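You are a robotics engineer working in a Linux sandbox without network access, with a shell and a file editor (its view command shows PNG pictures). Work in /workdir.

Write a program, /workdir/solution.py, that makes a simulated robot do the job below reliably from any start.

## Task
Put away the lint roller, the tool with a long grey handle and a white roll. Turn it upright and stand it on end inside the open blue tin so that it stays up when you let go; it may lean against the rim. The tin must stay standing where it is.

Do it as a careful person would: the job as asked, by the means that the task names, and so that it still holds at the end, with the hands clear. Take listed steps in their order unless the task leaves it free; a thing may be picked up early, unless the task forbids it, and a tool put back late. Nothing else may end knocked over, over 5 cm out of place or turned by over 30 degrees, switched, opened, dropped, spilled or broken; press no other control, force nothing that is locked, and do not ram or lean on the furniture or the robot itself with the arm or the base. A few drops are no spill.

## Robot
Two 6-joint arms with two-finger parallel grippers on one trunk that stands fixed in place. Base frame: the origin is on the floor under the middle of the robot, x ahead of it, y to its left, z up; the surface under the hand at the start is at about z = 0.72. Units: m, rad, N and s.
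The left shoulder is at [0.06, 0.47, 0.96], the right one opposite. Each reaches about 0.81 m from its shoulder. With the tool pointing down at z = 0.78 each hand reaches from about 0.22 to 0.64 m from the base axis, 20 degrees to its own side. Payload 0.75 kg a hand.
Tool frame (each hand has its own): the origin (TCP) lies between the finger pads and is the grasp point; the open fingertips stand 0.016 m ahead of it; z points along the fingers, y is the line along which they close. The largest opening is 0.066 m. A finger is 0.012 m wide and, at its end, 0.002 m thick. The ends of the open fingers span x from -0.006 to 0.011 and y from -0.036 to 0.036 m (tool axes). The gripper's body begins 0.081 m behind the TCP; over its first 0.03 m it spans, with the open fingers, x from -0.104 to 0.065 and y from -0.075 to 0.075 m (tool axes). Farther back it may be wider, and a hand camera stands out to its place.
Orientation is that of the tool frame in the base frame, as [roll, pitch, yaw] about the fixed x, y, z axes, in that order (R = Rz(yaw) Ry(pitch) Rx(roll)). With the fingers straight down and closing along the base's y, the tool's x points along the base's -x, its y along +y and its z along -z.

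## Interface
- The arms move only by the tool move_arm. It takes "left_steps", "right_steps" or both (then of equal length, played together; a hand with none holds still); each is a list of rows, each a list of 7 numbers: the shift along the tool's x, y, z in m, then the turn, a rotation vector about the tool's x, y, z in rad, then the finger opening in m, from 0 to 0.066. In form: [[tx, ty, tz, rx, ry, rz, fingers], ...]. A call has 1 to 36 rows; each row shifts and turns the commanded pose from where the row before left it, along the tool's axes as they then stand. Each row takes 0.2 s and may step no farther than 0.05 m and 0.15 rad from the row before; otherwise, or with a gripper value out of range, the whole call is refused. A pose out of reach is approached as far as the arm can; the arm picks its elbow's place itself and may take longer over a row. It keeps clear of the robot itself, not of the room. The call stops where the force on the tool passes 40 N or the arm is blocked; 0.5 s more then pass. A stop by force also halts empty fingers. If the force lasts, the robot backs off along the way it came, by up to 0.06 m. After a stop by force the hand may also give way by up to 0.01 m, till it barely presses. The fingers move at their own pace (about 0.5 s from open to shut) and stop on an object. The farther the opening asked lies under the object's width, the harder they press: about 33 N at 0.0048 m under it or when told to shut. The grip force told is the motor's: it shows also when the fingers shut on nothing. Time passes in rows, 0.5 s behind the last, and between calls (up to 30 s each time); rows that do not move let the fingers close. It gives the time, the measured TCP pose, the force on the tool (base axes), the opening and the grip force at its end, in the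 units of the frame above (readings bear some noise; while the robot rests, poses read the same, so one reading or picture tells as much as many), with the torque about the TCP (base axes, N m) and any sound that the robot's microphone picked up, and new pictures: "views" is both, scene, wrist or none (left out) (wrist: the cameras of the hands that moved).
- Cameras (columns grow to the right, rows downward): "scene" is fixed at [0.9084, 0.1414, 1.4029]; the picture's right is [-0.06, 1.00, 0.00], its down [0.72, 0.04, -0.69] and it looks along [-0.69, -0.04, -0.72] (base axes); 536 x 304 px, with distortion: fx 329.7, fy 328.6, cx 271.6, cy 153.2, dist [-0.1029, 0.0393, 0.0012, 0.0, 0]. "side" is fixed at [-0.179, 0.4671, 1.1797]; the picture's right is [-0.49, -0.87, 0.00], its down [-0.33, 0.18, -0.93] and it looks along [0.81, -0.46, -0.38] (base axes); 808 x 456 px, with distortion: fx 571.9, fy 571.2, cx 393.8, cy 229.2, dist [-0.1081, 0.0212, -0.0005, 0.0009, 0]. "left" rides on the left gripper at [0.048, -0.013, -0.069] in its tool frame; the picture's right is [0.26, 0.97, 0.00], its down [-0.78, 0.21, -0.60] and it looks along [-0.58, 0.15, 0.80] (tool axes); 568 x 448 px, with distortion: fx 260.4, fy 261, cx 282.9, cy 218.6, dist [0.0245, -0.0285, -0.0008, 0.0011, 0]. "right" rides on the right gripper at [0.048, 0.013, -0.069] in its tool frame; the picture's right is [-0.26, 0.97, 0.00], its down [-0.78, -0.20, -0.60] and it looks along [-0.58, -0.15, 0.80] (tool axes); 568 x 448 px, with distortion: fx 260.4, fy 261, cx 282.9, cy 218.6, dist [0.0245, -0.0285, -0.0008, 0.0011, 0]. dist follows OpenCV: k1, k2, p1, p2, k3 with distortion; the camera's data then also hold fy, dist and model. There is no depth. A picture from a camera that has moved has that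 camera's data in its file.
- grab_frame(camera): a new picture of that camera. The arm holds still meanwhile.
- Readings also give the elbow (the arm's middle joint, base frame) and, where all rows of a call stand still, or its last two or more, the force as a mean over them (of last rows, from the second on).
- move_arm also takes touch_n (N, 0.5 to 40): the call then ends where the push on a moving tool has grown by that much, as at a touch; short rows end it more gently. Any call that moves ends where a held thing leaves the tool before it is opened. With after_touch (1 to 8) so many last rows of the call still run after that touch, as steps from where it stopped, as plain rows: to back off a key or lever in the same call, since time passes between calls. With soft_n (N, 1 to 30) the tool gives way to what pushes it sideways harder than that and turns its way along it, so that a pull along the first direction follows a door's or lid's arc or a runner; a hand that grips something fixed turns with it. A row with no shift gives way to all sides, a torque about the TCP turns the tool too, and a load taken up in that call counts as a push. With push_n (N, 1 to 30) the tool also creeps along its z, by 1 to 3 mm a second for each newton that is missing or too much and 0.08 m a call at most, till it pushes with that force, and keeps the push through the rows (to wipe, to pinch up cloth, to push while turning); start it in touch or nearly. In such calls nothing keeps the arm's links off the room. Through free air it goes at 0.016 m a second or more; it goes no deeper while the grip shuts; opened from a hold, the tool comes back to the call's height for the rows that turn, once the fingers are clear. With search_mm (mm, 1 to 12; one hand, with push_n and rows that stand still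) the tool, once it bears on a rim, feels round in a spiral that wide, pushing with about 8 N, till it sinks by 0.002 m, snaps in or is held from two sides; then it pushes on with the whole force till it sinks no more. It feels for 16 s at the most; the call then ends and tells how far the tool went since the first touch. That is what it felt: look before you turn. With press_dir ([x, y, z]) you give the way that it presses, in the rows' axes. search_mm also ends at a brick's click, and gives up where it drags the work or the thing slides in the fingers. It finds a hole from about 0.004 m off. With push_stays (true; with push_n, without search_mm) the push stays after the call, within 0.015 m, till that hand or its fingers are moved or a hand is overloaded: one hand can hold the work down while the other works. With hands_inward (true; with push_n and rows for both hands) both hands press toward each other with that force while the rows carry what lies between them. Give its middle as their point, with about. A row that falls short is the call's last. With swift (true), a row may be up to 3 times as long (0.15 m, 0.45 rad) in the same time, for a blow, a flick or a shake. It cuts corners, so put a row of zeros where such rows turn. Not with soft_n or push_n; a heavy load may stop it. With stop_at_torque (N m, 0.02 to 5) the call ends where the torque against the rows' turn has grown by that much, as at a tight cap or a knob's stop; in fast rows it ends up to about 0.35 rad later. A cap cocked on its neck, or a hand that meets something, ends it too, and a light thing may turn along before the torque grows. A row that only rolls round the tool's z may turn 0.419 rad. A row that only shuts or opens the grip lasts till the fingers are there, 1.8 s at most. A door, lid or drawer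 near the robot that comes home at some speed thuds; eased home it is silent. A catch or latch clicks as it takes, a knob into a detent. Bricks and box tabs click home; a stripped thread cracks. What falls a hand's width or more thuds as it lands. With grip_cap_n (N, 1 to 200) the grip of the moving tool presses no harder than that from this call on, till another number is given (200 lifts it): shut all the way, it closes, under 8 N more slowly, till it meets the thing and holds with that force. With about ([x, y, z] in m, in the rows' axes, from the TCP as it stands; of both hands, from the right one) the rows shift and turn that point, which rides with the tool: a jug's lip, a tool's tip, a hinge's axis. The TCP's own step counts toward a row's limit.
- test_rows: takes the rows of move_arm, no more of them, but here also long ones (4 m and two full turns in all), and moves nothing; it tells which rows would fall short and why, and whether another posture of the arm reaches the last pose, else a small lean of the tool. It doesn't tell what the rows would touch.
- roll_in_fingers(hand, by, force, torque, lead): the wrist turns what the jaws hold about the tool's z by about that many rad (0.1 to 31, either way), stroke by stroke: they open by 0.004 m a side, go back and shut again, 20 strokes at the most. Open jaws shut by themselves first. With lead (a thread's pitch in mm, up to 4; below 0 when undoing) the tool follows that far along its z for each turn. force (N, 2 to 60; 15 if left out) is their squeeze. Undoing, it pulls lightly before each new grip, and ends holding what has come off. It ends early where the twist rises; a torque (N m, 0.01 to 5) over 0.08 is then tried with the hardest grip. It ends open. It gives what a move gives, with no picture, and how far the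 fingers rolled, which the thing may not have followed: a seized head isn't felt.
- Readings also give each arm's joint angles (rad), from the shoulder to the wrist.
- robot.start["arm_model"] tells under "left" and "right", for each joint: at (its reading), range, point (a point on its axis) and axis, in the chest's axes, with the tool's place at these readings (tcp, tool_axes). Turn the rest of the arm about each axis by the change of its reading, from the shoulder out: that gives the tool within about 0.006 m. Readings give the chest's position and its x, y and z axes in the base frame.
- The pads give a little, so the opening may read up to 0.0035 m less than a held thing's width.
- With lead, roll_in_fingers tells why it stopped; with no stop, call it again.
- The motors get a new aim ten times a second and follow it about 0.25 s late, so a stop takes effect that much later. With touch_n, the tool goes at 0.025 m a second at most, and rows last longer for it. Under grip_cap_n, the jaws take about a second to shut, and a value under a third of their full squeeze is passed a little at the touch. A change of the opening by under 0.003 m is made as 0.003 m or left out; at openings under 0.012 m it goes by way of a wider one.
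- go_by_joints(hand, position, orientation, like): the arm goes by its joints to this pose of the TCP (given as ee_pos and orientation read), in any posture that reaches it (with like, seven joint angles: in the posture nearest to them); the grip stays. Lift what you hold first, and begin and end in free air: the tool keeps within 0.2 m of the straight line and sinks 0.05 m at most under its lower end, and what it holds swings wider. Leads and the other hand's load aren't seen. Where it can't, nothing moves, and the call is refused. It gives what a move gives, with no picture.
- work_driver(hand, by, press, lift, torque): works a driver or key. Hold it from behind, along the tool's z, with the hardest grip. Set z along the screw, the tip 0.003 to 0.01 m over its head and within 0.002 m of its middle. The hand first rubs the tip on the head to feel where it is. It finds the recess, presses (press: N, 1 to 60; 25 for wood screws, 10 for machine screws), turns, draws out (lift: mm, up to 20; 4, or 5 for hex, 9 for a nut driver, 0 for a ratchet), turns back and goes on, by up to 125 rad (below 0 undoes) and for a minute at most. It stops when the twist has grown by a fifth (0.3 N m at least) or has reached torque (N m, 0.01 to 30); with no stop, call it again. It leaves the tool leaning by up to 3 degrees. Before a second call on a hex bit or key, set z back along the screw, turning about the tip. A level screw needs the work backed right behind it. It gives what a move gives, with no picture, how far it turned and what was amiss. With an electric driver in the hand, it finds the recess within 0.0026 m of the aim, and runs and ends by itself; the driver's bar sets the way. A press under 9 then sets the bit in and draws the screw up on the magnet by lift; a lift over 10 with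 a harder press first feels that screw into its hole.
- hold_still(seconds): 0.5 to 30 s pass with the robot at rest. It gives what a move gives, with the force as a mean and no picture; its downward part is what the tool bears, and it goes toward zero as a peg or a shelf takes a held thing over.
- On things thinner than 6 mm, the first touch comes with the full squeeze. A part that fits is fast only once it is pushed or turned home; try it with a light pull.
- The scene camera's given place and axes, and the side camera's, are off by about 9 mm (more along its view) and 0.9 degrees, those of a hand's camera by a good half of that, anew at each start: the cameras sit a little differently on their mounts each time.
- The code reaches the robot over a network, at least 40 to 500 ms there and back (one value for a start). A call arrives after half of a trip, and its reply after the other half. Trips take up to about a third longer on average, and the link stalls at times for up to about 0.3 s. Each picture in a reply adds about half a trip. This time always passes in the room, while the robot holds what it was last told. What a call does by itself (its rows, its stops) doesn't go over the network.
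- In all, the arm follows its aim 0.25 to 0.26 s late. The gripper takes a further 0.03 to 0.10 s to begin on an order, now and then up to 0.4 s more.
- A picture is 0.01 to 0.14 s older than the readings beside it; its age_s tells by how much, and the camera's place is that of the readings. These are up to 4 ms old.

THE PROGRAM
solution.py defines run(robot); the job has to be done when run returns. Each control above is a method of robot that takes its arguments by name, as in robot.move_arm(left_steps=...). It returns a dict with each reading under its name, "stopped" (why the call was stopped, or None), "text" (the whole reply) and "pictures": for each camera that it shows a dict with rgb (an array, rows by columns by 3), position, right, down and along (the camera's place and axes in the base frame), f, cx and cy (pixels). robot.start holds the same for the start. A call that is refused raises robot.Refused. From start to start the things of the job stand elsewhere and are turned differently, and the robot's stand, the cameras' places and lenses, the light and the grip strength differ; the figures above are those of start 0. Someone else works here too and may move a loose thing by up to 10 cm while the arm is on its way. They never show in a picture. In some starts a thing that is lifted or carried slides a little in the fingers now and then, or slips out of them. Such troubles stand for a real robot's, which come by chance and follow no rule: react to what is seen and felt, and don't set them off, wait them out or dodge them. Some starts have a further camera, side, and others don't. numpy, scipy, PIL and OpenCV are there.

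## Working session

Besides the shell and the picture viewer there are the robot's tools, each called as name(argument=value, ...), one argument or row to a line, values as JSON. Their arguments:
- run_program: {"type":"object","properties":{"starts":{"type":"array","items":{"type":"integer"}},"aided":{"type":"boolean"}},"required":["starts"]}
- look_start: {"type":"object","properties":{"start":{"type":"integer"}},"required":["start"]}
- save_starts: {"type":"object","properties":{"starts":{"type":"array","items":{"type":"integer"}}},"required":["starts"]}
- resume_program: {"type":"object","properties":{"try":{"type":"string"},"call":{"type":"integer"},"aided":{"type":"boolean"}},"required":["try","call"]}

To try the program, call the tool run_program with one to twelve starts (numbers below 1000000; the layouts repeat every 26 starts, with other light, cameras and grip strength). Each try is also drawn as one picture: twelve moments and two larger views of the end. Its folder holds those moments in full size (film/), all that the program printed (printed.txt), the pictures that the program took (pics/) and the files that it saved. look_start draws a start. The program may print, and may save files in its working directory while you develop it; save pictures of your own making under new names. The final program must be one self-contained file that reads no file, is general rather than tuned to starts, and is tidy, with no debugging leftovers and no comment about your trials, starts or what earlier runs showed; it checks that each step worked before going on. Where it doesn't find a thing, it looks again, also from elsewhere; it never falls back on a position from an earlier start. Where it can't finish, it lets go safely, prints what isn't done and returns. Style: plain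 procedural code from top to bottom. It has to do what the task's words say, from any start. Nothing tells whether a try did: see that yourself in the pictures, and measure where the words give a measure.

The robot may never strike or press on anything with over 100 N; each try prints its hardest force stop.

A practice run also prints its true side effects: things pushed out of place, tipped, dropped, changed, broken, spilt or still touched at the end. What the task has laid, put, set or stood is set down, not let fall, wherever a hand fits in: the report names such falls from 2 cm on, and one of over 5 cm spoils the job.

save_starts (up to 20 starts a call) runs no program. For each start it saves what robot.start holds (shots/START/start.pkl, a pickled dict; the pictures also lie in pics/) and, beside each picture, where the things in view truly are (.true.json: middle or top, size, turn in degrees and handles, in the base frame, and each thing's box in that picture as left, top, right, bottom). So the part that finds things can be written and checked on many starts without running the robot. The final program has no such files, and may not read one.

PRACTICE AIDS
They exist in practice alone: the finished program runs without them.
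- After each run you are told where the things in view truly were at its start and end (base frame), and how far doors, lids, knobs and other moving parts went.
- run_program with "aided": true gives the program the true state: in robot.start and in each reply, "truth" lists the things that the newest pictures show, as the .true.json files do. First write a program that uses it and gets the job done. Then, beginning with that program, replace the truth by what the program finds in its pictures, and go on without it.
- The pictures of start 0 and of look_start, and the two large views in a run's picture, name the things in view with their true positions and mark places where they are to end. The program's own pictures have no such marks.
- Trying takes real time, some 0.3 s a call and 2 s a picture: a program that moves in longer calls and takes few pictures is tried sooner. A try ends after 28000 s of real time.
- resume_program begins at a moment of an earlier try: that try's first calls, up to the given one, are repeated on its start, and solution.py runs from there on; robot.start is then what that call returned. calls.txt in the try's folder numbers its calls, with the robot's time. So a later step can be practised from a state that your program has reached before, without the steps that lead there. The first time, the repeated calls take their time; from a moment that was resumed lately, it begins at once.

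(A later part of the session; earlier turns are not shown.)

```bash
cd /workdir && cat mk.sh && wc -l parts/* && cat parts/1_head.py parts/2_vision.py
```

```text
#!/bin/bash
cd /workdir
if [ "$1" = final ]; then cat parts/*.py > solution.py; else cat parts/*.py dev/trace.py > solution.py; fi
python -m py_compile solution.py && rm -rf __pycache__
   95 parts/1_head.py
  358 parts/2_vision.py
  281 parts/3_plan.py
  137 parts/4_move.py
  189 parts/5_job.py
 1060 total
"""Stand the lint roller, roll down, in the open blue tin.

Outline models of the roller and the tin are fitted to the pictures together with the errors of
the cameras. One hand takes the roller by its handle and turns it upright; the other hand's camera
watches from the side while the roll is lined up with the tin, lowered and let go.
"""
import itertools

import cv2
import numpy as np
from scipy import ndimage
from scipy.spatial.transform import Rotation

UP = np.array([0.0, 0.0, 1.0])
TABLE_Z = 0.72
TABLE_NEAR_EDGE = 0.36

TIN_RADIUS = 0.044
TIN_HEIGHT = 0.11
TIN_FLOOR = 0.004

# Stations along the roller run from the end of the roll to the tip of the handle.
ROLL_RADIUS = 0.0255
ROLL_SPAN = (0.004, 0.104)
# The handle is flattened: each station has its largest and its smallest radius.
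HANDLE = [(0.107, 0.0145, 0.0145), (0.12, 0.0115, 0.0105), (0.132, 0.0104, 0.0085), (0.145, 0.011, 0.0085),
          (0.168, 0.0135, 0.0095), (0.19, 0.0135, 0.0095), (0.205, 0.0125, 0.009), (0.215, 0.0106, 0.008),
          (0.221, 0.0068, 0.006), (0.224, 0.0, 0.0)]
HOLD_STATION = 0.14

OPEN = 0.066
# Edges of an open finger that its hand's camera sees against the background, and a point within them.
FINGER_EDGES = [((-0.0019, 0.033, 0.016), (0.0078, 0.033, 0.016)),
                ((-0.0019, 0.033, 0.016), (-0.009, 0.0349, -0.004)),
                ((0.0078, 0.0353, 0.016), (0.0119, 0.0439, -0.004))]
FINGER_CORE = np.array([0.003, 0.035, 0.0])
# The hand, without its fingertips, as balls (x, y, z, radius) in the tool's frame.
HAND_BALLS = np.array([(0.0, y, -0.022, 0.013) for y in (-0.036, 0.036)]
                      + [(x, y, -0.058, 0.015) for x in (-0.017, 0.017) for y in (-0.046, 0.046)]
                      + [(x, y, -0.097, 0.019) for x in (-0.016, 0.016) for y in (-0.065, -0.022, 0.022, 0.065)]
                      + [(0.049, 0, -0.075, 0.02), (-0.08, 0, -0.118, 0.032), (0, 0, -0.145, 0.035), (0, 0, -0.2, 0.04)])

SIDE = {"left": 1, "right": -1}
OTHER = {"left": "right", "right": "left"}
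SHOULDER = {hand: np.array([0.06, 0.47 * side, 0.96]) for hand, side in SIDE.items()}
UPPER_ARM = np.array([0.0595, 0.0, 0.3])
FOREARM = 0.3
HAND_LENGTH = 0.2
JOINTS_LOW = np.array([-3.0, -1.75, 0.3, -3.0, -1.78, -3.01])
JOINTS_HIGH = np.array([3.0, 1.19, 2.9, 3.0, 2.15, 3.01])
# From shoulder to wrist. Much farther out, the joints' friction reads as a force that stops the arm.
EASY_STRETCH, LONGEST_STRETCH = 0.56, 0.578
# By how much a joint's command has to lead it, against friction and weight, to raise or lower its angle.
LEAD_UP = np.array([0.003, 0.005, 0.007, 0.003, 0.003, 0.004])
LEAD_DOWN = np.array([-0.003, -0.036, -0.01, -0.004, -0.007, -0.004])
LEAD_LOW = np.array([-0.004, -0.08, -0.05, -0.005, -0.04, -0.005])
LEAD_HIGH = np.array([0.004, 0.035, 0.04, 0.005, 0.04, 0.005])
BEARS_WEIGHT = np.array([False, True, True, False, True, False])
# The tool's longest step in a row.
BRISK, STEADY, GENTLE = 0.035, 0.022, 0.01

MOST_ATTEMPTS = 9
REST_SWING = 0.5
HOVER = 0.065
# Heights of the roll's end over the foot of the tin.
ENTRY_HEIGHT = TIN_HEIGHT + 0.025
CARRY_HEIGHT = TIN_HEIGHT + 0.055


# ---------------------------------------------------------------- geometry

def unit(vector):
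    vector = np.asarray(vector, float)
    return vector / (np.linalg.norm(vector, axis=-1, keepdims=True) + 1e-12)


def turn(rotation_vector):
    return cv2.Rodrigues(np.asarray(rotation_vector, float))[0]


def heading(angle):
    return np.array([np.cos(angle), np.sin(angle), 0.0])


def level(vector):
    return unit(np.asarray(vector) * [1, 1, 0])


def frame(axis, toward):
    """Axes, as columns, with z along axis and x as near to toward as it can be."""
    z = unit(axis)
    y = unit(np.cross(z, toward))
    return np.column_stack([np.cross(y, z), y, z])


# ---------------------------------------------------------------- pictures

def body(place, axes, doubt, pivot=(0, 0, 0), **more):
    """A rigid thing to be fitted. Doubt holds the spreads of its shift and of its turn about pivot."""
    return dict(place=np.array(place, float), axes=np.array(axes, float), doubt=np.array(doubt, float),
                pivot=np.array(pivot, float), moved=np.zeros(6), **more)


def pivot_of(thing):
    return thing["place"] + thing["axes"] @ thing["pivot"]


def nudge(thing, step):
    pivot = pivot_of(thing) + step[:3]
    thing["axes"] = turn(step[3:]) @ thing["axes"]
    thing["place"] = pivot - thing["axes"] @ thing["pivot"]
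    thing["moved"] = thing["moved"] + step


def colour_maps(picture):
    """How much each pixel looks like the tin, the roller, the roll, a finger or bare wood."""
    def above(values, level, width):
        return np.clip((values - level) / width + 0.5, 0, 1).astype(np.float32)

    rgb = cv2.GaussianBlur(picture["rgb"].astype(np.float32), (0, 0), 0.6)
    tone = np.log((rgb[..., 2] + 5) / (rgb[..., 0] + 5))
    light = rgb.mean(2)
    woody = (tone < -0.45) & (light > 60)
    grey = (np.abs(tone + 0.1) < 0.3) & (light > 25)
    light /= np.median(light[woody]) if woody.any() else 130
    blueness = np.log((rgb[..., 2] + 5) / (rgb[..., 1] + 5)) - 0.1 * tone
    blueness -= np.median(blueness[grey]) if grey.any() else 0
    blue = above(blueness, 0.17, 0.07) * (tone > -0.25)
    pale = above(tone, -0.37, 0.16) * (1 - blue) * above(light, 0.6, 0.2)
    wood = (tone < -0.45) & (light > 0.65) & (rgb[..., 1] > 0.45 * rgb[..., 0])
    return dict(rgb=rgb, blue=blue, pale=pale, white=pale * above(light, 0.95, 0.4),
                dark=1 - above(light, 0.55, 0.2), wood=ndimage.minimum_filter(wood, 3))


def camera_axes(picture):
    return np.column_stack([picture["right"], picture["down"], picture["along"]])


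def fixed_view(picture):
    return body(picture["position"], camera_axes(picture), [0.006] * 3 + [0.01] * 3,
                picture=picture, maps=colour_maps(picture), slack=2)


def hand_view(picture, tool, mount_error):
    """The view of a hand's camera, whose doubt is that of the tool's read pose."""
    tcp, tool_axes = tool
    place = picture["position"] + tool_axes @ mount_error[:3]
    axes = turn(tool_axes @ mount_error[3:]) @ camera_axes(picture)
    return body(place, axes, [0.005] * 3 + [0.045] * 3, (tcp - place) @ axes,
                picture=picture, maps=colour_maps(picture), slack=8)


def project(view, points):
    """Pixels of points, and whether they are in the picture."""
    lens = view["picture"]
    local = (points - view["place"]) @ view["axes"]
    depth = np.maximum(local[..., 2], 1e-3)
    x, y = np.clip(local[..., 0] / depth, -1.4, 1.4), np.clip(local[..., 1] / depth, -1.1, 1.1)
    k1, k2, p1, p2, k3 = lens.get("dist", np.zeros(5))
    rr = x * x + y * y
    gain = 1 + rr * (k1 + rr * (k2 + rr * k3))
    u = lens["f"] * (x * gain + 2 * p1 * x * y + p2 * (rr + 2 * x * x)) + lens["cx"]
    v = lens.get("fy", lens["f"]) * (y * gain + p1 * (rr + 2 * y * y) + 2 * p2 * x * y) + lens["cy"]
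    rows, columns = lens["rgb"].shape[:2]
    inside = (local[..., 2] > 0.01) & (u > 0) & (u < columns - 1) & (v > 0) & (v < rows - 1)
    return np.stack([u, v], -1), inside


def colour_at(view, colour, points):
    """The colour map at the points' pixels, and 0 outside the picture."""
    pixels, inside = project(view, points)
    pixels = np.rint(pixels * inside[..., None]).astype(int)
    return view["maps"][colour][pixels[..., 1], pixels[..., 0]] * inside


# ---------------------------------------------------------------- outline fitting

LYING_DOUBT = [0.05, 0.05, 0.001, 0.02, 0.02, 0.5]
FREE_DOUBT = [0.008, 0.008, 0.008, 0.15, 0.15, 0.15]


def tin_model(foot):
    return body(foot, np.eye(3), [0.05, 0.05, 0.001, 0.004, 0.004, 0.004], colour="blue",
                wall=(TIN_RADIUS, 0.0, TIN_HEIGHT), profile=[])


def roller_model(end, axis, doubt):
    return body(end, frame(axis, [0.3, 0.2, 0.5]), doubt, [0, 0, HOLD_STATION], colour="pale",
                wall=(ROLL_RADIUS, *ROLL_SPAN), profile=HANDLE)


def round_outline(thing, eye):
    """The outline of a round solid seen from eye: points, outward normals, and how far it is flattened there."""
    axis = thing["axes"][:, 2]
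    axes = frame(axis, eye - thing["place"])
    away, _, height = (eye - thing["place"]) @ axes
    radius, low, high = thing["wall"]
    rows = []
    for profile in ([(low, radius, radius), (high, radius, radius)], thing["profile"]):
        for start, stop in zip(np.array(profile), np.array(profile[1:])):
            length, growth, _ = stop - start
            count = int(np.ceil(np.hypot(length, growth) / 0.005))
            for s, r, least in np.linspace(start, stop, 2 * count + 1)[1::2]:
                cos = (r + growth / length * (height - s)) / away
                for sin in np.sqrt(1 - cos * cos) * np.array([1, -1]) if abs(cos) < 1 else []:
                    rows.append([r * cos, r * sin, s, cos, sin, -growth / length, r - least])
    for s, outward in ((low, -1), (high, 1)):
        for angle in np.linspace(0, 2 * np.pi, 40, endpoint=False):
            cos, sin = np.cos(angle), np.sin(angle)
            side_faces, end_faces = away * cos - radius, outward * (height - s)
            if side_faces * end_faces < 0:
                rows.append([radius * cos, radius * sin, s, cos, sin, outward * abs(side_faces / end_faces), 0])
    rows = np.array(rows)
    return thing["place"] + rows[:, :3] @ axes.T, unit(rows[:, 3:6]) @ axes.T, rows[:, 6]


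def finger_outline(eye):
    """The same for the ends of the open fingers, in the tool's frame."""
    points, normals = [], []
    for side in (1, -1):
        flip = np.array([1, side, 1])
        for start, stop in FINGER_EDGES:
            line = np.linspace(start, stop, 12) * flip
            normal = unit(np.cross(line[-1] - line[0], line[0] - eye))
            points.append(line[1:-1])
            normals += [normal * np.sign(normal @ (line[0] - FINGER_CORE * flip))] * 10
    return np.vstack(points), np.array(normals), np.zeros(len(normals))


def hidden_by(thing, points, eye):
    """Whether the thing's cylinder wall stands between the points and eye."""
    radius, low, high = thing["wall"]
    start, ray = (points - thing["place"]) @ thing["axes"], unit(eye - points) @ thing["axes"]
    a = (ray[:, :2] ** 2).sum(1) + 1e-9
    b = (start[:, :2] * ray[:, :2]).sum(1)
    square = b * b - a * ((start[:, :2] ** 2).sum(1) - (radius - 0.001) ** 2)
    hidden = np.zeros(len(points), bool)
    for sign in (1, -1):
        way = (sign * np.sqrt(np.maximum(square, 0)) - b) / a
        level = start[:, 2] + way * ray[:, 2]
        hidden |= (square > 0) & (way > 0.002) & (level > low) & (level < high)
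    return hidden


def find_edges(view, colour, points, normals, reach):
    """How far out along each normal the colour ends, how clear that edge is, and a pixel's size there."""
    pixels, _ = project(view, points)
    way = project(view, points + 0.001 * normals)[0] - pixels
    pixel = 0.001 / np.maximum(np.linalg.norm(way, axis=1), 0.05)
    offsets = np.maximum(0.5 * pixel, reach / 12)[:, None] * np.arange(-20, 21)
    lines = (pixels[:, None] + offsets[..., None] * way[:, None] / 0.001).astype(np.float32)

    def along(image):
        return cv2.remap(image, lines, None, cv2.INTER_LINEAR, borderMode=cv2.BORDER_REPLICATE)

    fall = ndimage.correlate1d(along(view["maps"][colour]), np.array([0, 1, 1, 1, 0, 0, 0, -1, -1, -1, 0]) / 3, axis=1)
    liking = np.exp(-0.5 * (offsets / np.maximum(reach, 2 * pixel)[:, None]) ** 2)
    best = (fall * liking).argmax(1)
    change = (np.gradient(along(view["maps"]["rgb"]), axis=1) ** 2).sum(2) + 1e-6
    near = change ** 2 * (np.abs(np.arange(41) - best[:, None]) <= 4)
    return (near * offsets).sum(1) / near.sum(1), fall[np.arange(len(best)), best], pixel


def fit(views, things, hints=None):
    """Move things and cameras till the outlines lie on the pictures' edges.

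    hints maps (view number, thing number) to the shift at which that view shows the thing. Each
    such pair has two unknowns of its own: the blur of its edges and how flat the thing looks. Each
    thing gets "seen": for each view, the number of outline points that lie on an edge.
    """
    bodies = views + things
    pairs = list(itertools.product(range(len(views)), range(len(things))))
    first = 6 * len(bodies)
    looks = np.zeros((len(pairs), 2))
    prior = np.concatenate([b["doubt"] for b in bodies] + [[0.4, 0.3]] * len(pairs)) ** -2.0
    reaches = [0.012, 0.012, 0.012, 0.008, 0.008, 0.005, 0.005, 0.003, 0.002, 0.002]
    for reach in ([None] if hints else []) + reaches:
        matrix = np.diag(prior)
        pull = -prior * np.concatenate([b["moved"] for b in bodies] + list(looks))
        for thing in things:
            thing["seen"] = np.zeros(len(views))
        for number, (v, t) in enumerate(pairs):
            view, thing = views[v], things[t]
            if hints is not None and (v, t) not in hints:
                continue
            eye = view["place"]
            points, normals, flat = round_outline(thing, eye) if "wall" in thing else finger_outline(eye)
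            points = points - (0.4 + looks[number, 1]) * flat[:, None] * normals
            shown = project(view, points)[1]
            for other in things:
                if "wall" in other:
                    shown &= ~hidden_by(other, points, eye)
            points, normals, flat = points[shown], normals[shown], flat[shown]
            if len(points) < 8:
                continue
            if reach is None:
                miss, pixel = normals @ hints[v, t], np.full(len(points), 0.002)
                weight = np.full(len(points), 0.008 ** -2)
            else:
                miss, clear, pixel = find_edges(view, thing["colour"], points, normals, reach)
                spread = np.maximum(pixel, reach / 3)
                weight = (clear > 0.4) / (1 + (miss / spread) ** 2) ** 2 / spread ** 2
                thing["seen"][v] = ((clear > 0.4) & (np.abs(miss) < np.maximum(1.5 * pixel, 0.001))).sum()
            slopes = np.zeros((len(points), len(prior)))
            for index, sign in ((v, -1), (len(views) + t, 1)):
                lever = np.cross(points - pivot_of(bodies[index]), normals)
                slopes[:, 6 * index:6 * index + 6] = sign * np.hstack([normals, lever])
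            slopes[:, first + 2 * number:first + 2 * number + 2] = np.c_[pixel, -flat]
            matrix += slopes.T @ (slopes * weight[:, None])
            pull += slopes.T @ (weight * miss)
        step = np.linalg.solve(matrix, pull)
        for index, b in enumerate(bodies):
            nudge(b, step[6 * index:6 * index + 6])
        looks[:, 1] = np.clip(looks[:, 1] + step[first + 1::2], -0.7, 0.9)


def mount_error(picture, tool):
    """The shift and turn of a hand's camera on its mount, from the open fingers; None if they are unclear."""
    tcp, tool_axes = tool
    view = body((picture["position"] - tcp) @ tool_axes, tool_axes.T @ camera_axes(picture),
                [0.004] * 3 + [0.006] * 3, picture=picture, maps=colour_maps(picture))
    fingers = body([0, 0, 0], np.eye(3), [1e-5] * 6, colour="dark")
    fit([view], [fingers])
    return view["moved"] if fingers["seen"][0] >= 50 else None


# ---------------------------------------------------------------- searching

def likeness(view, probes, origins, axes):
    """How well a view shows a solid at each of these places.

    A probe is a colour, a weight and spots (station, sideways, toward the camera).
    """
    side = unit(np.cross(axes, view["place"] - origins))
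    basis = np.stack([np.broadcast_to(axes, side.shape), side, np.cross(side, axes)], -2)
    return sum(weight * colour_at(view, colour, origins[..., None, :] + np.array(spots) @ basis).mean(-1)
               for colour, weight, spots in probes)


def spots(stations, sideways):
    return [(s, a, 0.0) for s in stations for a in sideways]


TIN_PROBES = [("blue", 0.6, spots((0.02, 0.055, 0.09), (-0.034, 0, 0.034))),
              ("blue", 0.4, [(0.0, 0, 0.033), (TIN_HEIGHT, 0, -0.033)]),
              ("blue", -0.7, spots((0.02, 0.055, 0.09), (-0.058, 0.058))),
              ("blue", -0.5, [(-0.006, 0, 0.058), (TIN_HEIGHT + 0.006, 0, -0.058)])]
ROLLER_PROBES = [("white", 0.55, spots((0.012, 0.04, 0.068, 0.096), (-0.016, 0, 0.016))),
                 ("pale", 0.45, spots((0.125, 0.145, 0.165, 0.185, 0.205), (0,))),
                 ("pale", -0.6, spots((0.015, 0.055, 0.095), (-0.038, 0.038)) + spots((-0.035,), (0,))),
                 ("pale", -0.6, spots((0.15, 0.175, 0.2), (-0.025, 0.025)) + spots((0.24,), (0,)))]
GRID = np.stack(np.meshgrid(np.arange(0.2, 0.9, 0.01), np.arange(-0.55, 0.7, 0.01), [0.0], indexing="ij"), -1)[:, :, 0]
YAWS = np.radians(np.arange(0, 360, 10))


def agreed_cell(views, scores):
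    """The cell (x, y, way) that the views agree on, their vote, and each view's own cell near it."""
    widened = [ndimage.maximum_filter(score, (2 * view["slack"] + 1,) * 2 + (3,), mode=("constant", "constant", "wrap"))
               for view, score in zip(views, scores)]
    votes = sum(np.maximum(score - 0.4, 0) for score in widened) + 0.05 * sum(np.maximum(s, 0) for s in scores)
    cell = np.unravel_index(votes.argmax(), votes.shape)
    own = {}
    for v, (score, wide) in enumerate(zip(scores, widened)):
        if wide[cell] > 0.5:
            peaks = np.argwhere(score == wide[cell])
            own[v] = tuple(peaks[np.abs(peaks[:, :2] - cell[:2]).max(1).argmin()])
    return cell, own


def search_tin(views):
    """The standing tin and the shift at which each view shows it, or None."""
    feet = GRID + TABLE_Z * UP
    cell, own = agreed_cell(views, [likeness(view, TIN_PROBES, feet, UP)[..., None] for view in views])
    shifts = {v: feet[c[:2]] - feet[cell[:2]] for v, c in own.items()}
    return (tin_model(feet[cell[:2]]), shifts) if own else None


def search_lying_roller(views):
    """The roller on the table and the shift at which each view shows it, or None."""
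    middles = GRID + (TABLE_Z + ROLL_RADIUS) * UP
    axes = np.array([heading(yaw) for yaw in YAWS])
    scores = []
    for view in views:
        score = np.zeros(GRID.shape[:2] + YAWS.shape)
        pale = ndimage.maximum_filter(colour_at(view, "pale", middles), 3) > 0.5
        score[pale] = likeness(view, ROLLER_PROBES, middles[pale][:, None] - 0.09 * axes, axes)
        scores.append(score)
    cell, own = agreed_cell(views, scores)
    shifts = {v: middles[c[:2]] - middles[cell[:2]] for v, c in own.items()}
    axis = axes[cell[2]]
    return (roller_model(middles[cell[:2]] - 0.09 * axis, axis, LYING_DOUBT), shifts) if own else None


def search_roller_near(views, roller):
    """The same for a roller that lies about where it was seen before."""
    end, axis = roller["place"], roller["axes"][:, 2]
    shifts = {}
    for v, view in enumerate(views):
        steps = np.arange(-0.024, 0.025, 0.004)
        grid = np.array(list(itertools.product(steps, steps, [0.0])))
        score = likeness(view, ROLLER_PROBES, end + grid, axis) - np.linalg.norm(grid, axis=1)
        if score.max() > 0.25:
            shifts[v] = grid[ndimage.uniform_filter(score.reshape(len(steps), -1), 3).argmax()]
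    return (roller_model(end, axis, LYING_DOUBT), shifts) if shifts else None


def likeliest_roller(views, ends, axes, penalty):
    """The roller at the one of these places that the views show best."""
    best = (sum(likeness(view, ROLLER_PROBES, ends, axes) for view in views) - penalty).argmax()
    return roller_model(ends[best], axes[best], FREE_DOUBT)


def search_held_roller(views, tool, grip):
    """The roller in the fingers, where it may have swivelled or slid."""
    across = unit(np.cross(grip[1], [0, 1, 0]))
    turns = np.array([[0, swivel, 0] + twist * across
                      for swivel in np.arange(-1.5, 1.51, 0.06) for twist in np.arange(-0.12, 0.13, 0.06)])
    slides = np.array([along * grip[1] + deeper * across + [0, aside, 0] for along in np.arange(-0.036, 0.025, 0.012)
                       for deeper in (-0.008, 0, 0.008) for aside in (-0.008, 0, 0.008)])
    axes = tool[1] @ Rotation.from_rotvec(turns).as_matrix()
    ends = tool[0] + (grip[0] + slides) @ axes.transpose(0, 2, 1)
    penalty = 0.3 * np.linalg.norm(turns, axis=1)[:, None] + 3 * np.linalg.norm(slides, axis=1)
    return likeliest_roller(views, ends.reshape(-1, 3), np.repeat(axes @ grip[1], len(slides), 0), penalty.ravel())


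def search_standing_roller(views, tin):
    """The roller on the tin's floor, upright or leaning."""
    slopes = np.array(list(itertools.product(np.arange(-0.4, 0.41, 0.04), repeat=2)))
    offsets = np.array(list(itertools.product((-0.01, 0, 0.01), repeat=2)))
    slopes, offsets = np.repeat(slopes, len(offsets), 0), np.tile(offsets, (len(slopes), 1))
    ends = tin["place"] + np.c_[offsets - 0.04 * slopes, TIN_FLOOR + 0.015 * np.linalg.norm(slopes, axis=1)]
    return likeliest_roller(views, ends, unit(np.c_[slopes, np.ones(len(slopes))]), 0)


def fit_found(views, found):
    """Fit what the searches found, on copies; gives the views, and each thing or None."""
    views, things = [dict(view) for view in views], [entry and dict(entry[0]) for entry in found]
    hints = {(v, t): shift for t, entry in enumerate(filter(None, found)) for v, shift in entry[1].items()}
    if hints:
        fit(views, list(filter(None, things)), hints)
    return [views] + [thing if thing and thing["seen"].max() >= 25 else None for thing in things]


def as_placed(thing, views):
    """A search's result for a thing that the views need no shift to show."""
    return thing, {v: np.zeros(3) for v in range(len(views))}


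def best_roller(fits):
    """Of these fits of views, tin and roller, the one with most of the roller's outline borne out."""
    return max(fits, key=lambda result: result[2]["seen"].sum() if result[2] else 0)
```

```bash
cd /workdir && cat parts/3_plan.py parts/4_move.py
```

```text
# ---------------------------------------------------------------- kinematics

def arm_pose(hand, joints):
    """The TCP, the tool's axes and the elbow at these six joint angles."""
    upper = turn([0, 0, joints[0]]) @ turn([0, joints[1], 0])
    lower = upper @ turn([0, joints[2], 0])
    axes = lower @ turn([0, 0, joints[3]]) @ turn([0, joints[4], 0]) @ turn([0, 0, joints[5]])
    elbow = SHOULDER[hand] + upper @ UPPER_ARM
    return elbow + FOREARM * lower[:, 2] + HAND_LENGTH * axes[:, 2], axes, elbow


def wrist_from_shoulder(hand, tcp, axes):
    return tcp - HAND_LENGTH * axes[:, 2] - SHOULDER[hand]


def joints_for(hand, tcp, axes, twist=0.0, stretch=LONGEST_STRETCH + 0.008):
    """Joint angles for a pose, the last one near twist. A pose beyond stretch is drawn in toward the shoulder."""
    x, y, z = wrist_from_shoulder(hand, tcp, axes)
    out = min(np.hypot(x, y), np.sqrt(max(stretch ** 2 - z * z, 0)))
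    upper, crook = np.linalg.norm(UPPER_ARM), np.arctan2(UPPER_ARM[0], UPPER_ARM[2])
    bend = np.arccos(np.clip((out * out + z * z - upper ** 2 - FOREARM ** 2) / (2 * upper * FOREARM), -1, 1))
    swing = np.arctan2(y, x)
    lift = np.arctan2(out, z) - np.arctan2(FOREARM * np.sin(bend), upper + FOREARM * np.cos(bend)) - crook
    rest = (turn([0, 0, swing]) @ turn([0, lift + bend + crook, 0])).T @ axes
    # Rolling the forearm is of no use while the wrist is nearly straight.
    roll = np.arctan(rest[1, 2] / (rest[0, 2] or 1e-9)) * np.clip(np.hypot(*rest[:2, 2]) / 0.1 - 0.5, 0, 1)
    rest = turn([0, 0, -roll]) @ rest
    twist += (np.arctan2(rest[1, 0], rest[1, 1]) - twist + np.pi) % (2 * np.pi) - np.pi
    return np.array([swing, lift, bend + crook, roll, np.arctan2(rest[0, 2], rest[2, 2]), twist])


def within_reach(hand, tcp, axes, twist):
    """Joint angles for the pose, with the hand tilted a little where that spares the arm's stretch."""
    wrist = wrist_from_shoulder(hand, tcp, axes)
    hinge = np.cross(axes[:, 2], unit(wrist))
    tilt = (np.linalg.norm(wrist) - LONGEST_STRETCH) / (HAND_LENGTH * np.linalg.norm(hinge) + 1e-6)
    return joints_for(hand, tcp, turn(np.clip(tilt, 0, 0.15) * unit(hinge)) @ axes, twist)


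def raised(hand, joints, height):
    """The posture with the tool so much higher, and the arm well short of full stretch."""
    tcp, axes, _ = arm_pose(hand, joints)
    return joints_for(hand, tcp + height * UP, axes, joints[5], EASY_STRETCH)


def resting_posture(hand, swing):
    """The hand drawn back and high, its camera looking down over the table."""
    outward = heading(-SIDE[hand] * swing)
    return joints_for(hand, SHOULDER[hand] + 0.22 * outward + 0.2 * UP, frame(0.53 * outward - UP, -UP))


def watching_posture(hand, foot, distance):
    """The hand so far short of the tin, its camera looking at the rim and the space above it."""
    outward = level(foot - SHOULDER[hand])
    return joints_for(hand, foot - distance * outward + 0.28 * UP, frame(outward - UP, -UP))


def held_pose(tool, grip):
    """The held roller's end and axis. A grip is that end and axis in the tool's frame."""
    return tool[0] + tool[1] @ grip[0], tool[1] @ grip[1]


def tool_for(grip, end, axis, toward):
    """The tool's pose that puts a held roller at end and axis, with the fingers pointing toward."""
    axes = frame(axis, toward) @ frame(grip[1], UP).T
    return end - axes @ grip[0], axes


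def standing_pose(hand, grip, foot, height, lean):
    """The tool's pose with the roll's end so high over the tin's foot, the handle leaning to the shoulder."""
    outward = level(foot - SHOULDER[hand])
    axis = UP * np.cos(lean) - outward * np.sin(lean)
    offset = np.tan(lean) * np.clip(TIN_HEIGHT - height, 0, 0.09) - min(0.1 * lean, 0.005)
    end = foot + height * UP + offset * outward
    for _ in range(3):
        tcp, axes = tool_for(grip, end, axis, outward)
        outward = level(tcp - SHOULDER[hand])
    return tcp, axes


def lying_pose(grip, end, axis, sideways):
    """The tool's pose on a lying roller, and the way in which it comes down to it."""
    toward = turn(axis * sideways) @ -UP
    return tool_for(grip, end, axis, toward), toward


# ---------------------------------------------------------------- obstacles

LEVELS = TABLE_Z + np.arange(0.01, 0.4, 0.01)
TALLEST_THING = 0.2


def room_map(views, roller, tin, stops):
    """Distances to whatever stands on the table: columns through which no camera sees bare wood."""
    cells = GRID[:, :, None] + LEVELS[LEVELS < TABLE_Z + TALLEST_THING, None] * UP
    through = np.any([colour_at(view, "wood", cells) for view in views], 0)
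    solid = np.zeros(GRID.shape[:2] + LEVELS.shape, bool)
    solid[..., :cells.shape[2]] = ~np.logical_or.accumulate(through, 2)
    solid[GRID[..., 0] < TABLE_NEAR_EDGE] = False
    solid = ndimage.binary_opening(solid, np.ones((2, 2, 1), bool))
    solid[~solid[..., 4]] = False
    end, axis = roller["place"], roller["axes"][:, 2]
    along = np.clip((GRID - end) @ axis, 0, HANDLE[-1][0])
    solid[np.linalg.norm((GRID - end - along[..., None] * axis)[..., :2], axis=-1) < 0.035] = False
    solid[np.linalg.norm((GRID - tin["place"])[..., :2], axis=-1) < 0.075] = False
    solid[0, 0, 0] = True
    return dict(distance=ndimage.distance_transform_edt(~solid) * 0.01 - 0.005, foot=tin["place"], top=TIN_HEIGHT,
                near_side=min(tin["place"][0], end[0] + 0.08 * axis[0]), stops=stops)


def clearance(room, balls):
    """The least gap between these balls and the table, the tin or anything else on the table."""
    cells = (balls[:, :3] - GRID[0, 0] - LEVELS[0] * UP) / 0.01
    x, y, z = (balls[:, :3] - room["foot"]).T
    to_tin = np.hypot(np.maximum(np.hypot(x, y) - TIN_RADIUS, 0), np.maximum(z - room["top"], 0))
    to_others = ndimage.map_coordinates(room["distance"], cells.T, order=1, cval=1.0)
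    return (np.min([z + 0.015, to_tin, to_others], 0) - balls[:, 3]).min()


def arm_balls(hand, joints):
    tcp, axes, elbow = arm_pose(hand, joints)
    forearm = np.linspace(tcp - HAND_LENGTH * axes[:, 2], elbow, 5)[1:]
    return np.vstack([np.c_[tcp + HAND_BALLS[:, :3] @ axes.T, HAND_BALLS[:, 3]], np.c_[forearm, [0.035] * 4]])


def fingertip_balls(tcp, axes, opening):
    return np.c_[tcp + np.outer([1, -1], axes[:, 1]) * (opening / 2 + 0.003) + 0.006 * axes[:, 2], [0.009] * 2]


def roller_balls(end, axis):
    stations = np.array([0.015, 0.05, 0.09, 0.14, 0.18, 0.21])
    return np.c_[end + stations[:, None] * axis, np.where(stations < ROLL_SPAN[1], ROLL_RADIUS + 0.003, 0.014)]


# ---------------------------------------------------------------- planning

# Shapes of a grasp: the station, the fingers' slant toward the roll, and on which side of the hand the roll is.
STANDING_SHAPES = list(itertools.product((HOLD_STATION, 0.155, 0.18), np.radians([-10, 0, 8, 16, 26]), (1,)))
SHIFTING_SHAPES = list(itertools.product((HOLD_STATION, 0.165, 0.195, 0.07), np.radians([-20, 0, 20, 38]), (1, -1)))
DETOUR_COST, HOPELESS = 7, 100


def excess(value, limit, scale):
    return (max(value - limit, 0) / scale) ** 2


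def crowding(gap):
    return excess(-gap, -0.035, 0.015) + excess(-gap, -0.008, 0.002)


def path_cost(room, hand, start, stop, grip):
    """How near the arm and its load come to things between two postures, and how badly the load could fall."""
    cost = 0
    for joints in np.linspace(start, stop, 14):
        tcp, axes, _ = arm_pose(hand, joints)
        cost += crowding(clearance(room, np.vstack([arm_balls(hand, joints), fingertip_balls(tcp, axes, OPEN)])) - 0.01)
        if grip is not None:
            balls = roller_balls(*held_pose((tcp, axes), grip))
            cost += crowding(clearance(room, balls) - 0.01)
            cost += excess(balls[:, 2].min(), TABLE_Z + 0.1, 0.25) + excess(room["near_side"], balls[2, 0], 0.08)
    return cost


def waypoint(room, hand, low, far, grip=None):
    """A posture above the low one, or part way to the far one, that gives a clear way between the two."""
    postures = [raised(hand, low + share * (far - low), height)
                for height in np.arange(0, 0.25, 0.04) for share in (0, 0.2, 0.4)]
    return min(postures, key=lambda joints: path_cost(room, hand, low, joints, grip)
               + path_cost(room, hand, joints, far, grip))


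def pose_cost(room, hand, pose):
    """How awkward a pose is: out of reach, close to things, or stretched, which counts more after force stops."""
    stretch = np.linalg.norm(wrist_from_shoulder(hand, *pose))
    if stretch > LONGEST_STRETCH:
        return np.inf
    joints = joints_for(hand, *pose)
    if (joints < JOINTS_LOW)[:5].any() or (joints > JOINTS_HIGH)[:5].any():
        return np.inf
    return (1 + 2 * room["stops"]) * excess(stretch, 0.52, 0.04) + crowding(clearance(room, arm_balls(hand, joints)))


def reaching_down_cost(room, hand, pose):
    """The same for a pose on the table, where the wrist has to stay bent so that it can steer."""
    cost = pose_cost(room, hand, pose)
    if cost == np.inf:
        return cost
    roll, pitch = joints_for(hand, *pose)[3:5]
    return cost + excess(-pitch, -0.6, 0.15) if pitch > 0.3 and abs(roll) < 1.0 else np.inf


def standing_cost(room, hand, grip, present=None):
    """The cost of standing the roller in the tin with this grip, and the best lean; the present one is preferred."""
    options = [(max(pose_cost(room, hand, standing_pose(hand, grip, room["foot"], height, lean))
                    for height in (TIN_FLOOR, ENTRY_HEIGHT)) + (lean / 0.06) ** 2, lean)
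               for lean in np.radians([9, 6, 3, 0])]
    return min(options, key=lambda option: option[0] - 1.5 * (option[1] == present))


def planned_grip(station, slant, flip, sideways, width):
    """The grip at a station, the fingers slanting toward the roll and as deep as the table lets them."""
    axis = np.array([-flip * np.cos(slant), 0, -np.sin(slant)])
    room_below = ROLL_RADIUS - 0.004 - 0.008 * abs(np.sin(slant)) - (width / 2 + 0.007) * abs(np.sin(sideways))
    depth = min(room_below / (np.cos(slant) * np.cos(sideways)) - 0.016, 0.004)
    return np.array([0.003, 0, -depth]) - station * axis, axis


def standing_costs(room):
    """The cost at the tin for each hand and shape of grasp. Far up the handle, the roller sags in the fingers."""
    return {(hand, (station, slant, flip)): max(standing_cost(room, hand, planned_grip(station, slant + sag, flip, 0, 0))[0]
                                                for sag in {0, 12 * (station - HOLD_STATION)})
            for hand, (station, slant, flip) in itertools.product(SIDE, STANDING_SHAPES)}


def grasp_options(room, hand, end, axis, shapes, failed):
    """The reachable grasps of these shapes on a lying roller; those like one that has failed cost more."""
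    options = []
    for (station, slant, flip), sideways in itertools.product(shapes, np.radians([0, -10, 10, -20, 20, -30, 30])):
        on_roll = station < ROLL_SPAN[1]
        width = 2 * ROLL_RADIUS if on_roll else 0.025
        opening = min(width + 0.027, OPEN)
        grip = planned_grip(station, slant, flip, sideways, width)
        (tcp, axes), toward = lying_pose(grip, end, axis, sideways)
        cost = reaching_down_cost(room, hand, (tcp, axes))
        if cost == np.inf or on_roll and abs(sideways) > 0.2:
            continue
        joints = joints_for(hand, tcp - HOVER * toward, axes)
        cost += sum(0.5 * crowding(clearance(room, arm_balls(hand, over))) for over in (joints, raised(hand, joints, 0.06)))
        cost += crowding(clearance(room, fingertip_balls(tcp + 0.025 * UP, axes, opening)))
        cost += (sideways / 0.25) ** 2 + excess(abs(slant), 0.3, 0.3) + excess(station, HOLD_STATION, 0.02) + 2 * on_roll
        cost += sum(3 * np.exp(-np.sum((axes - earlier["axes"]) ** 2) / 0.1) for earlier in failed)
        options.append(dict(cost=cost, hand=hand, axes=axes, shape=(station, slant, flip), grip=grip, sideways=sideways,
                            twist=joints[5], width=width, opening=opening, direct=True))
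    return options


def cheapest(options):
    return min(options, key=lambda option: option["cost"], default=dict(cost=np.inf))


def direct_plan(room, end, axis, standing, failed=()):
    """The best grasp after which the same hand can stand the roller in the tin."""
    return cheapest(dict(option, cost=option["cost"] + cost) for (hand, shape), cost in standing.items() if cost < np.inf
                    for option in grasp_options(room, hand, end, axis, [shape], failed))


def laying_places(room):
    """Free places (end, axis) for the roller along the table, each with the cost of going on from there."""
    standing = {key: cost for key, cost in standing_costs(room).items() if key[1][0] == HOLD_STATION}
    places = []
    for further, y, yaw in itertools.product((0.02, 0.07), np.arange(-0.2, 0.31, 0.05), np.radians([130, 180, 230])):
        axis = heading(yaw)
        end = np.array([min(room["near_side"], 0.52) + further, y, TABLE_Z + ROLL_RADIUS]) - 0.06 * axis
        if clearance(room, roller_balls(end + 0.03 * UP, axis)) > 0.035:
            places.append((direct_plan(room, end, axis, standing)["cost"], end, axis))
    return [place for place in places if place[0] < np.inf]


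def best_laying(room, hand, grip, places):
    """Where, and with which pose of the tool, the roller is best laid with this grip."""
    options = []
    for (onward, end, axis), sideways in itertools.product(places, np.radians([0, -12, 12])):
        pose, _ = lying_pose(grip, end, axis, sideways)
        cost = onward + reaching_down_cost(room, hand, pose) + (sideways / 0.25) ** 2
        options.append(dict(cost=cost, end=end, pose=pose))
    return cheapest(options)


def make_plan(room, roller, failed):
    """A grasp for the lying roller: a direct one, or one for first laying it somewhere better."""
    end, axis = roller["place"], roller["axes"][:, 2]
    options = [direct_plan(room, end, axis, standing_costs(room), failed)]
    if options[0]["cost"] > DETOUR_COST + 2:
        places = laying_places(room)
        grasps = [option for hand in SIDE for option in grasp_options(room, hand, end, axis, SHIFTING_SHAPES, failed)]
        for grasp in sorted(grasps, key=lambda option: option["cost"])[:20]:
            onward = best_laying(room, grasp["hand"], grasp["grip"], places)["cost"]
            options.append(dict(grasp, cost=DETOUR_COST + 0.7 * grasp["cost"] + 0.5 * onward, direct=False))
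    return dict(cheapest(options), roller=roller)


# ---------------------------------------------------------------- moving

def tool_read(reading, hand):
    return np.array(reading[hand + "_ee_pos"]), Rotation.from_euler("xyz", reading[hand + "_orientation"]).as_matrix()


def joints_read(reading, hand):
    side = -SIDE[hand]
    return np.delete(reading[hand + "_joint angles"], 2) * [side, 1, 1, side, 1, side]


def eased(hand, start, stop, pace):
    """Postures from start to stop, one for each row, that speed up and slow down softly."""
    poses = [arm_pose(hand, joints) for joints in np.linspace(start, stop, 9)]
    step = max(max(np.linalg.norm(b[0] - a[0]), np.linalg.norm(b[1] - a[1]) / 5.6) for a, b in zip(poses, poses[1:]))
    shares = np.linspace(0, 1, int(4 * np.pi * step / pace) + 2)[1:]
    return [start + (stop - start) * np.sin(share * np.pi / 2) ** 2 for share in shares]


def play(state, hand, postures, lead=0.0):
    """Command these postures as rows; False if the arm was stopped or fell short."""
    poses = [arm_pose(hand, joints) for joints in [state["aim"][hand], *postures]]
    rows = [np.r_[(b[0] - a[0]) @ a[1], Rotation.from_matrix(a[1].T @ b[1]).as_rotvec(), state["opening"][hand]].tolist()
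            for a, b in zip(poses, poses[1:])]
    for first in range(0, len(rows), 36):
        reading = state["reading"] = state["robot"].move_arm(**{hand + "_steps": rows[first:first + 36]})
        if reading["stopped"] or "out of reach" in reading["text"]:
            state["stops"] += "force" in str(reading["stopped"])
            state["aim"][hand] = joints_read(reading, hand) + (0 if reading["stopped"] else lead)
            return False
    state["aim"][hand] = postures[-1]
    return True


def travel(state, hand, target, pace):
    """Turn the joints to target, each command leading its joint by what holds it back; True on arrival."""
    target = np.clip(target, JOINTS_LOW, JOINTS_HIGH)
    for _ in range(3):
        now = joints_read(state["reading"], hand)
        lead = np.clip(state["aim"][hand] - now, LEAD_LOW, LEAD_HIGH)
        # A joint that bears no weight rests close to its command, which keeps the reckoned command from drifting.
        aim = state["aim"][hand] = np.where(BEARS_WEIGHT, state["aim"][hand], now + lead)
        lead = np.where(target > now + 0.002, np.maximum(lead, LEAD_UP), lead)
        lead = np.where(target < now - 0.002, np.minimum(lead, LEAD_DOWN), lead)
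        postures = eased(hand, aim, now + lead, BRISK) + eased(hand, now + lead, target + lead, pace)
        if play(state, hand, postures, lead) or state["reading"]["stopped"]:
            break
    miss = np.linalg.norm(tool_read(state["reading"], hand)[0] - arm_pose(hand, target)[0])
    return miss < 0.04 and not state["reading"]["stopped"]


def shift(state, hand, offset):
    """Move the tool gently by offset."""
    tcp, axes = tool_read(state["reading"], hand)
    twist = joints_read(state["reading"], hand)[5]
    return travel(state, hand, within_reach(hand, tcp + offset, axes, twist), GENTLE)


def rest(state, hand, swing):
    posture = resting_posture(hand, swing)
    if np.abs(posture - joints_read(state["reading"], hand)).max() > 0.1:
        travel(state, hand, posture, BRISK)


def set_fingers(state, hand, opening):
    if opening != state["opening"][hand]:
        state["opening"][hand] = opening
        play(state, hand, [state["aim"][hand]] * 4)


def holding(state, hand):
    return state["opening"][hand] == 0 and state["reading"][hand + "_finger_gap"] > 0.012


# ---------------------------------------------------------------- looking

def calibrate(state, hand, picture):
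    """Find how the hand's camera sits on its mount, once a picture shows the open fingers clearly."""
    if hand not in state["mount"] and state["reading"][hand + "_finger_gap"] > OPEN - 0.001:
        error = mount_error(picture, tool_read(state["reading"], hand))
        if error is not None:
            state["mount"][hand] = error


def take_views(state, hands):
    """New views from these hands' cameras, followed by those of the fixed cameras."""
    state["reading"] = state["robot"].hold_still(seconds=0.5)
    views = []
    for camera in [*hands, *state["fixed"]]:
        picture = state["robot"].grab_frame(camera=camera)["pictures"][camera]
        if camera in SIDE:
            calibrate(state, camera, picture)
            views.append(hand_view(picture, tool_read(state["reading"], camera), state["mount"].get(camera, np.zeros(6))))
        else:
            views.append(fixed_view(picture))
    return views


def survey(state):
    """The views, the tin and the roller, lying or standing in the tin; looks from further places for what is missing."""
    for swing in (REST_SWING, REST_SWING + 0.35, REST_SWING - 0.35, REST_SWING):
        for hand in SIDE:
            rest(state, hand, swing)
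        views = take_views(state, SIDE)
        views, tin, roller = lying = fit_found(views, [search_tin(views), search_lying_roller(views)])
        if tin:
            standing = [as_placed(tin, views), as_placed(search_standing_roller(views, tin), views)]
            views, tin, roller = best_roller([lying, fit_found(views, standing)])
        if tin and roller:
            break
    return views, tin, roller


def see_lying(state, hand, roller):
    """The roller under the hand, and the error of the tool's read pose; None if that camera does not show it."""
    views = take_views(state, [hand])
    tin = search_tin(views)
    views, _, roller = best_roller([fit_found(views, [tin, found])
                                    for found in (search_roller_near(views, roller), search_lying_roller(views))])
    return (roller, views[0]["moved"]) if roller and roller["seen"][0] >= 25 else (None, None)


def see_held(state, hand, grip):
    """The tin, and the grip on the roller as it is now, errors of the read pose included; None if unclear."""
    views = take_views(state, [OTHER[hand]])
    views, tin = fit_found(views, [search_tin(views)])
    if not tin:
        return None, None
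    tcp, axes = tool = tool_read(state["reading"], hand)
    rollers = roller_model(*held_pose(tool, grip), FREE_DOUBT), search_held_roller(views, tool, grip)
    views, tin, roller = best_roller([fit_found(views, [as_placed(tin, views), as_placed(roller, views)])
                                      for roller in rollers])
    if not tin or not roller or (roller["seen"] >= 15).sum() < 2:
        return None, None
    return tin, ((roller["place"] - tcp) @ axes, roller["axes"][:, 2] @ axes)
```

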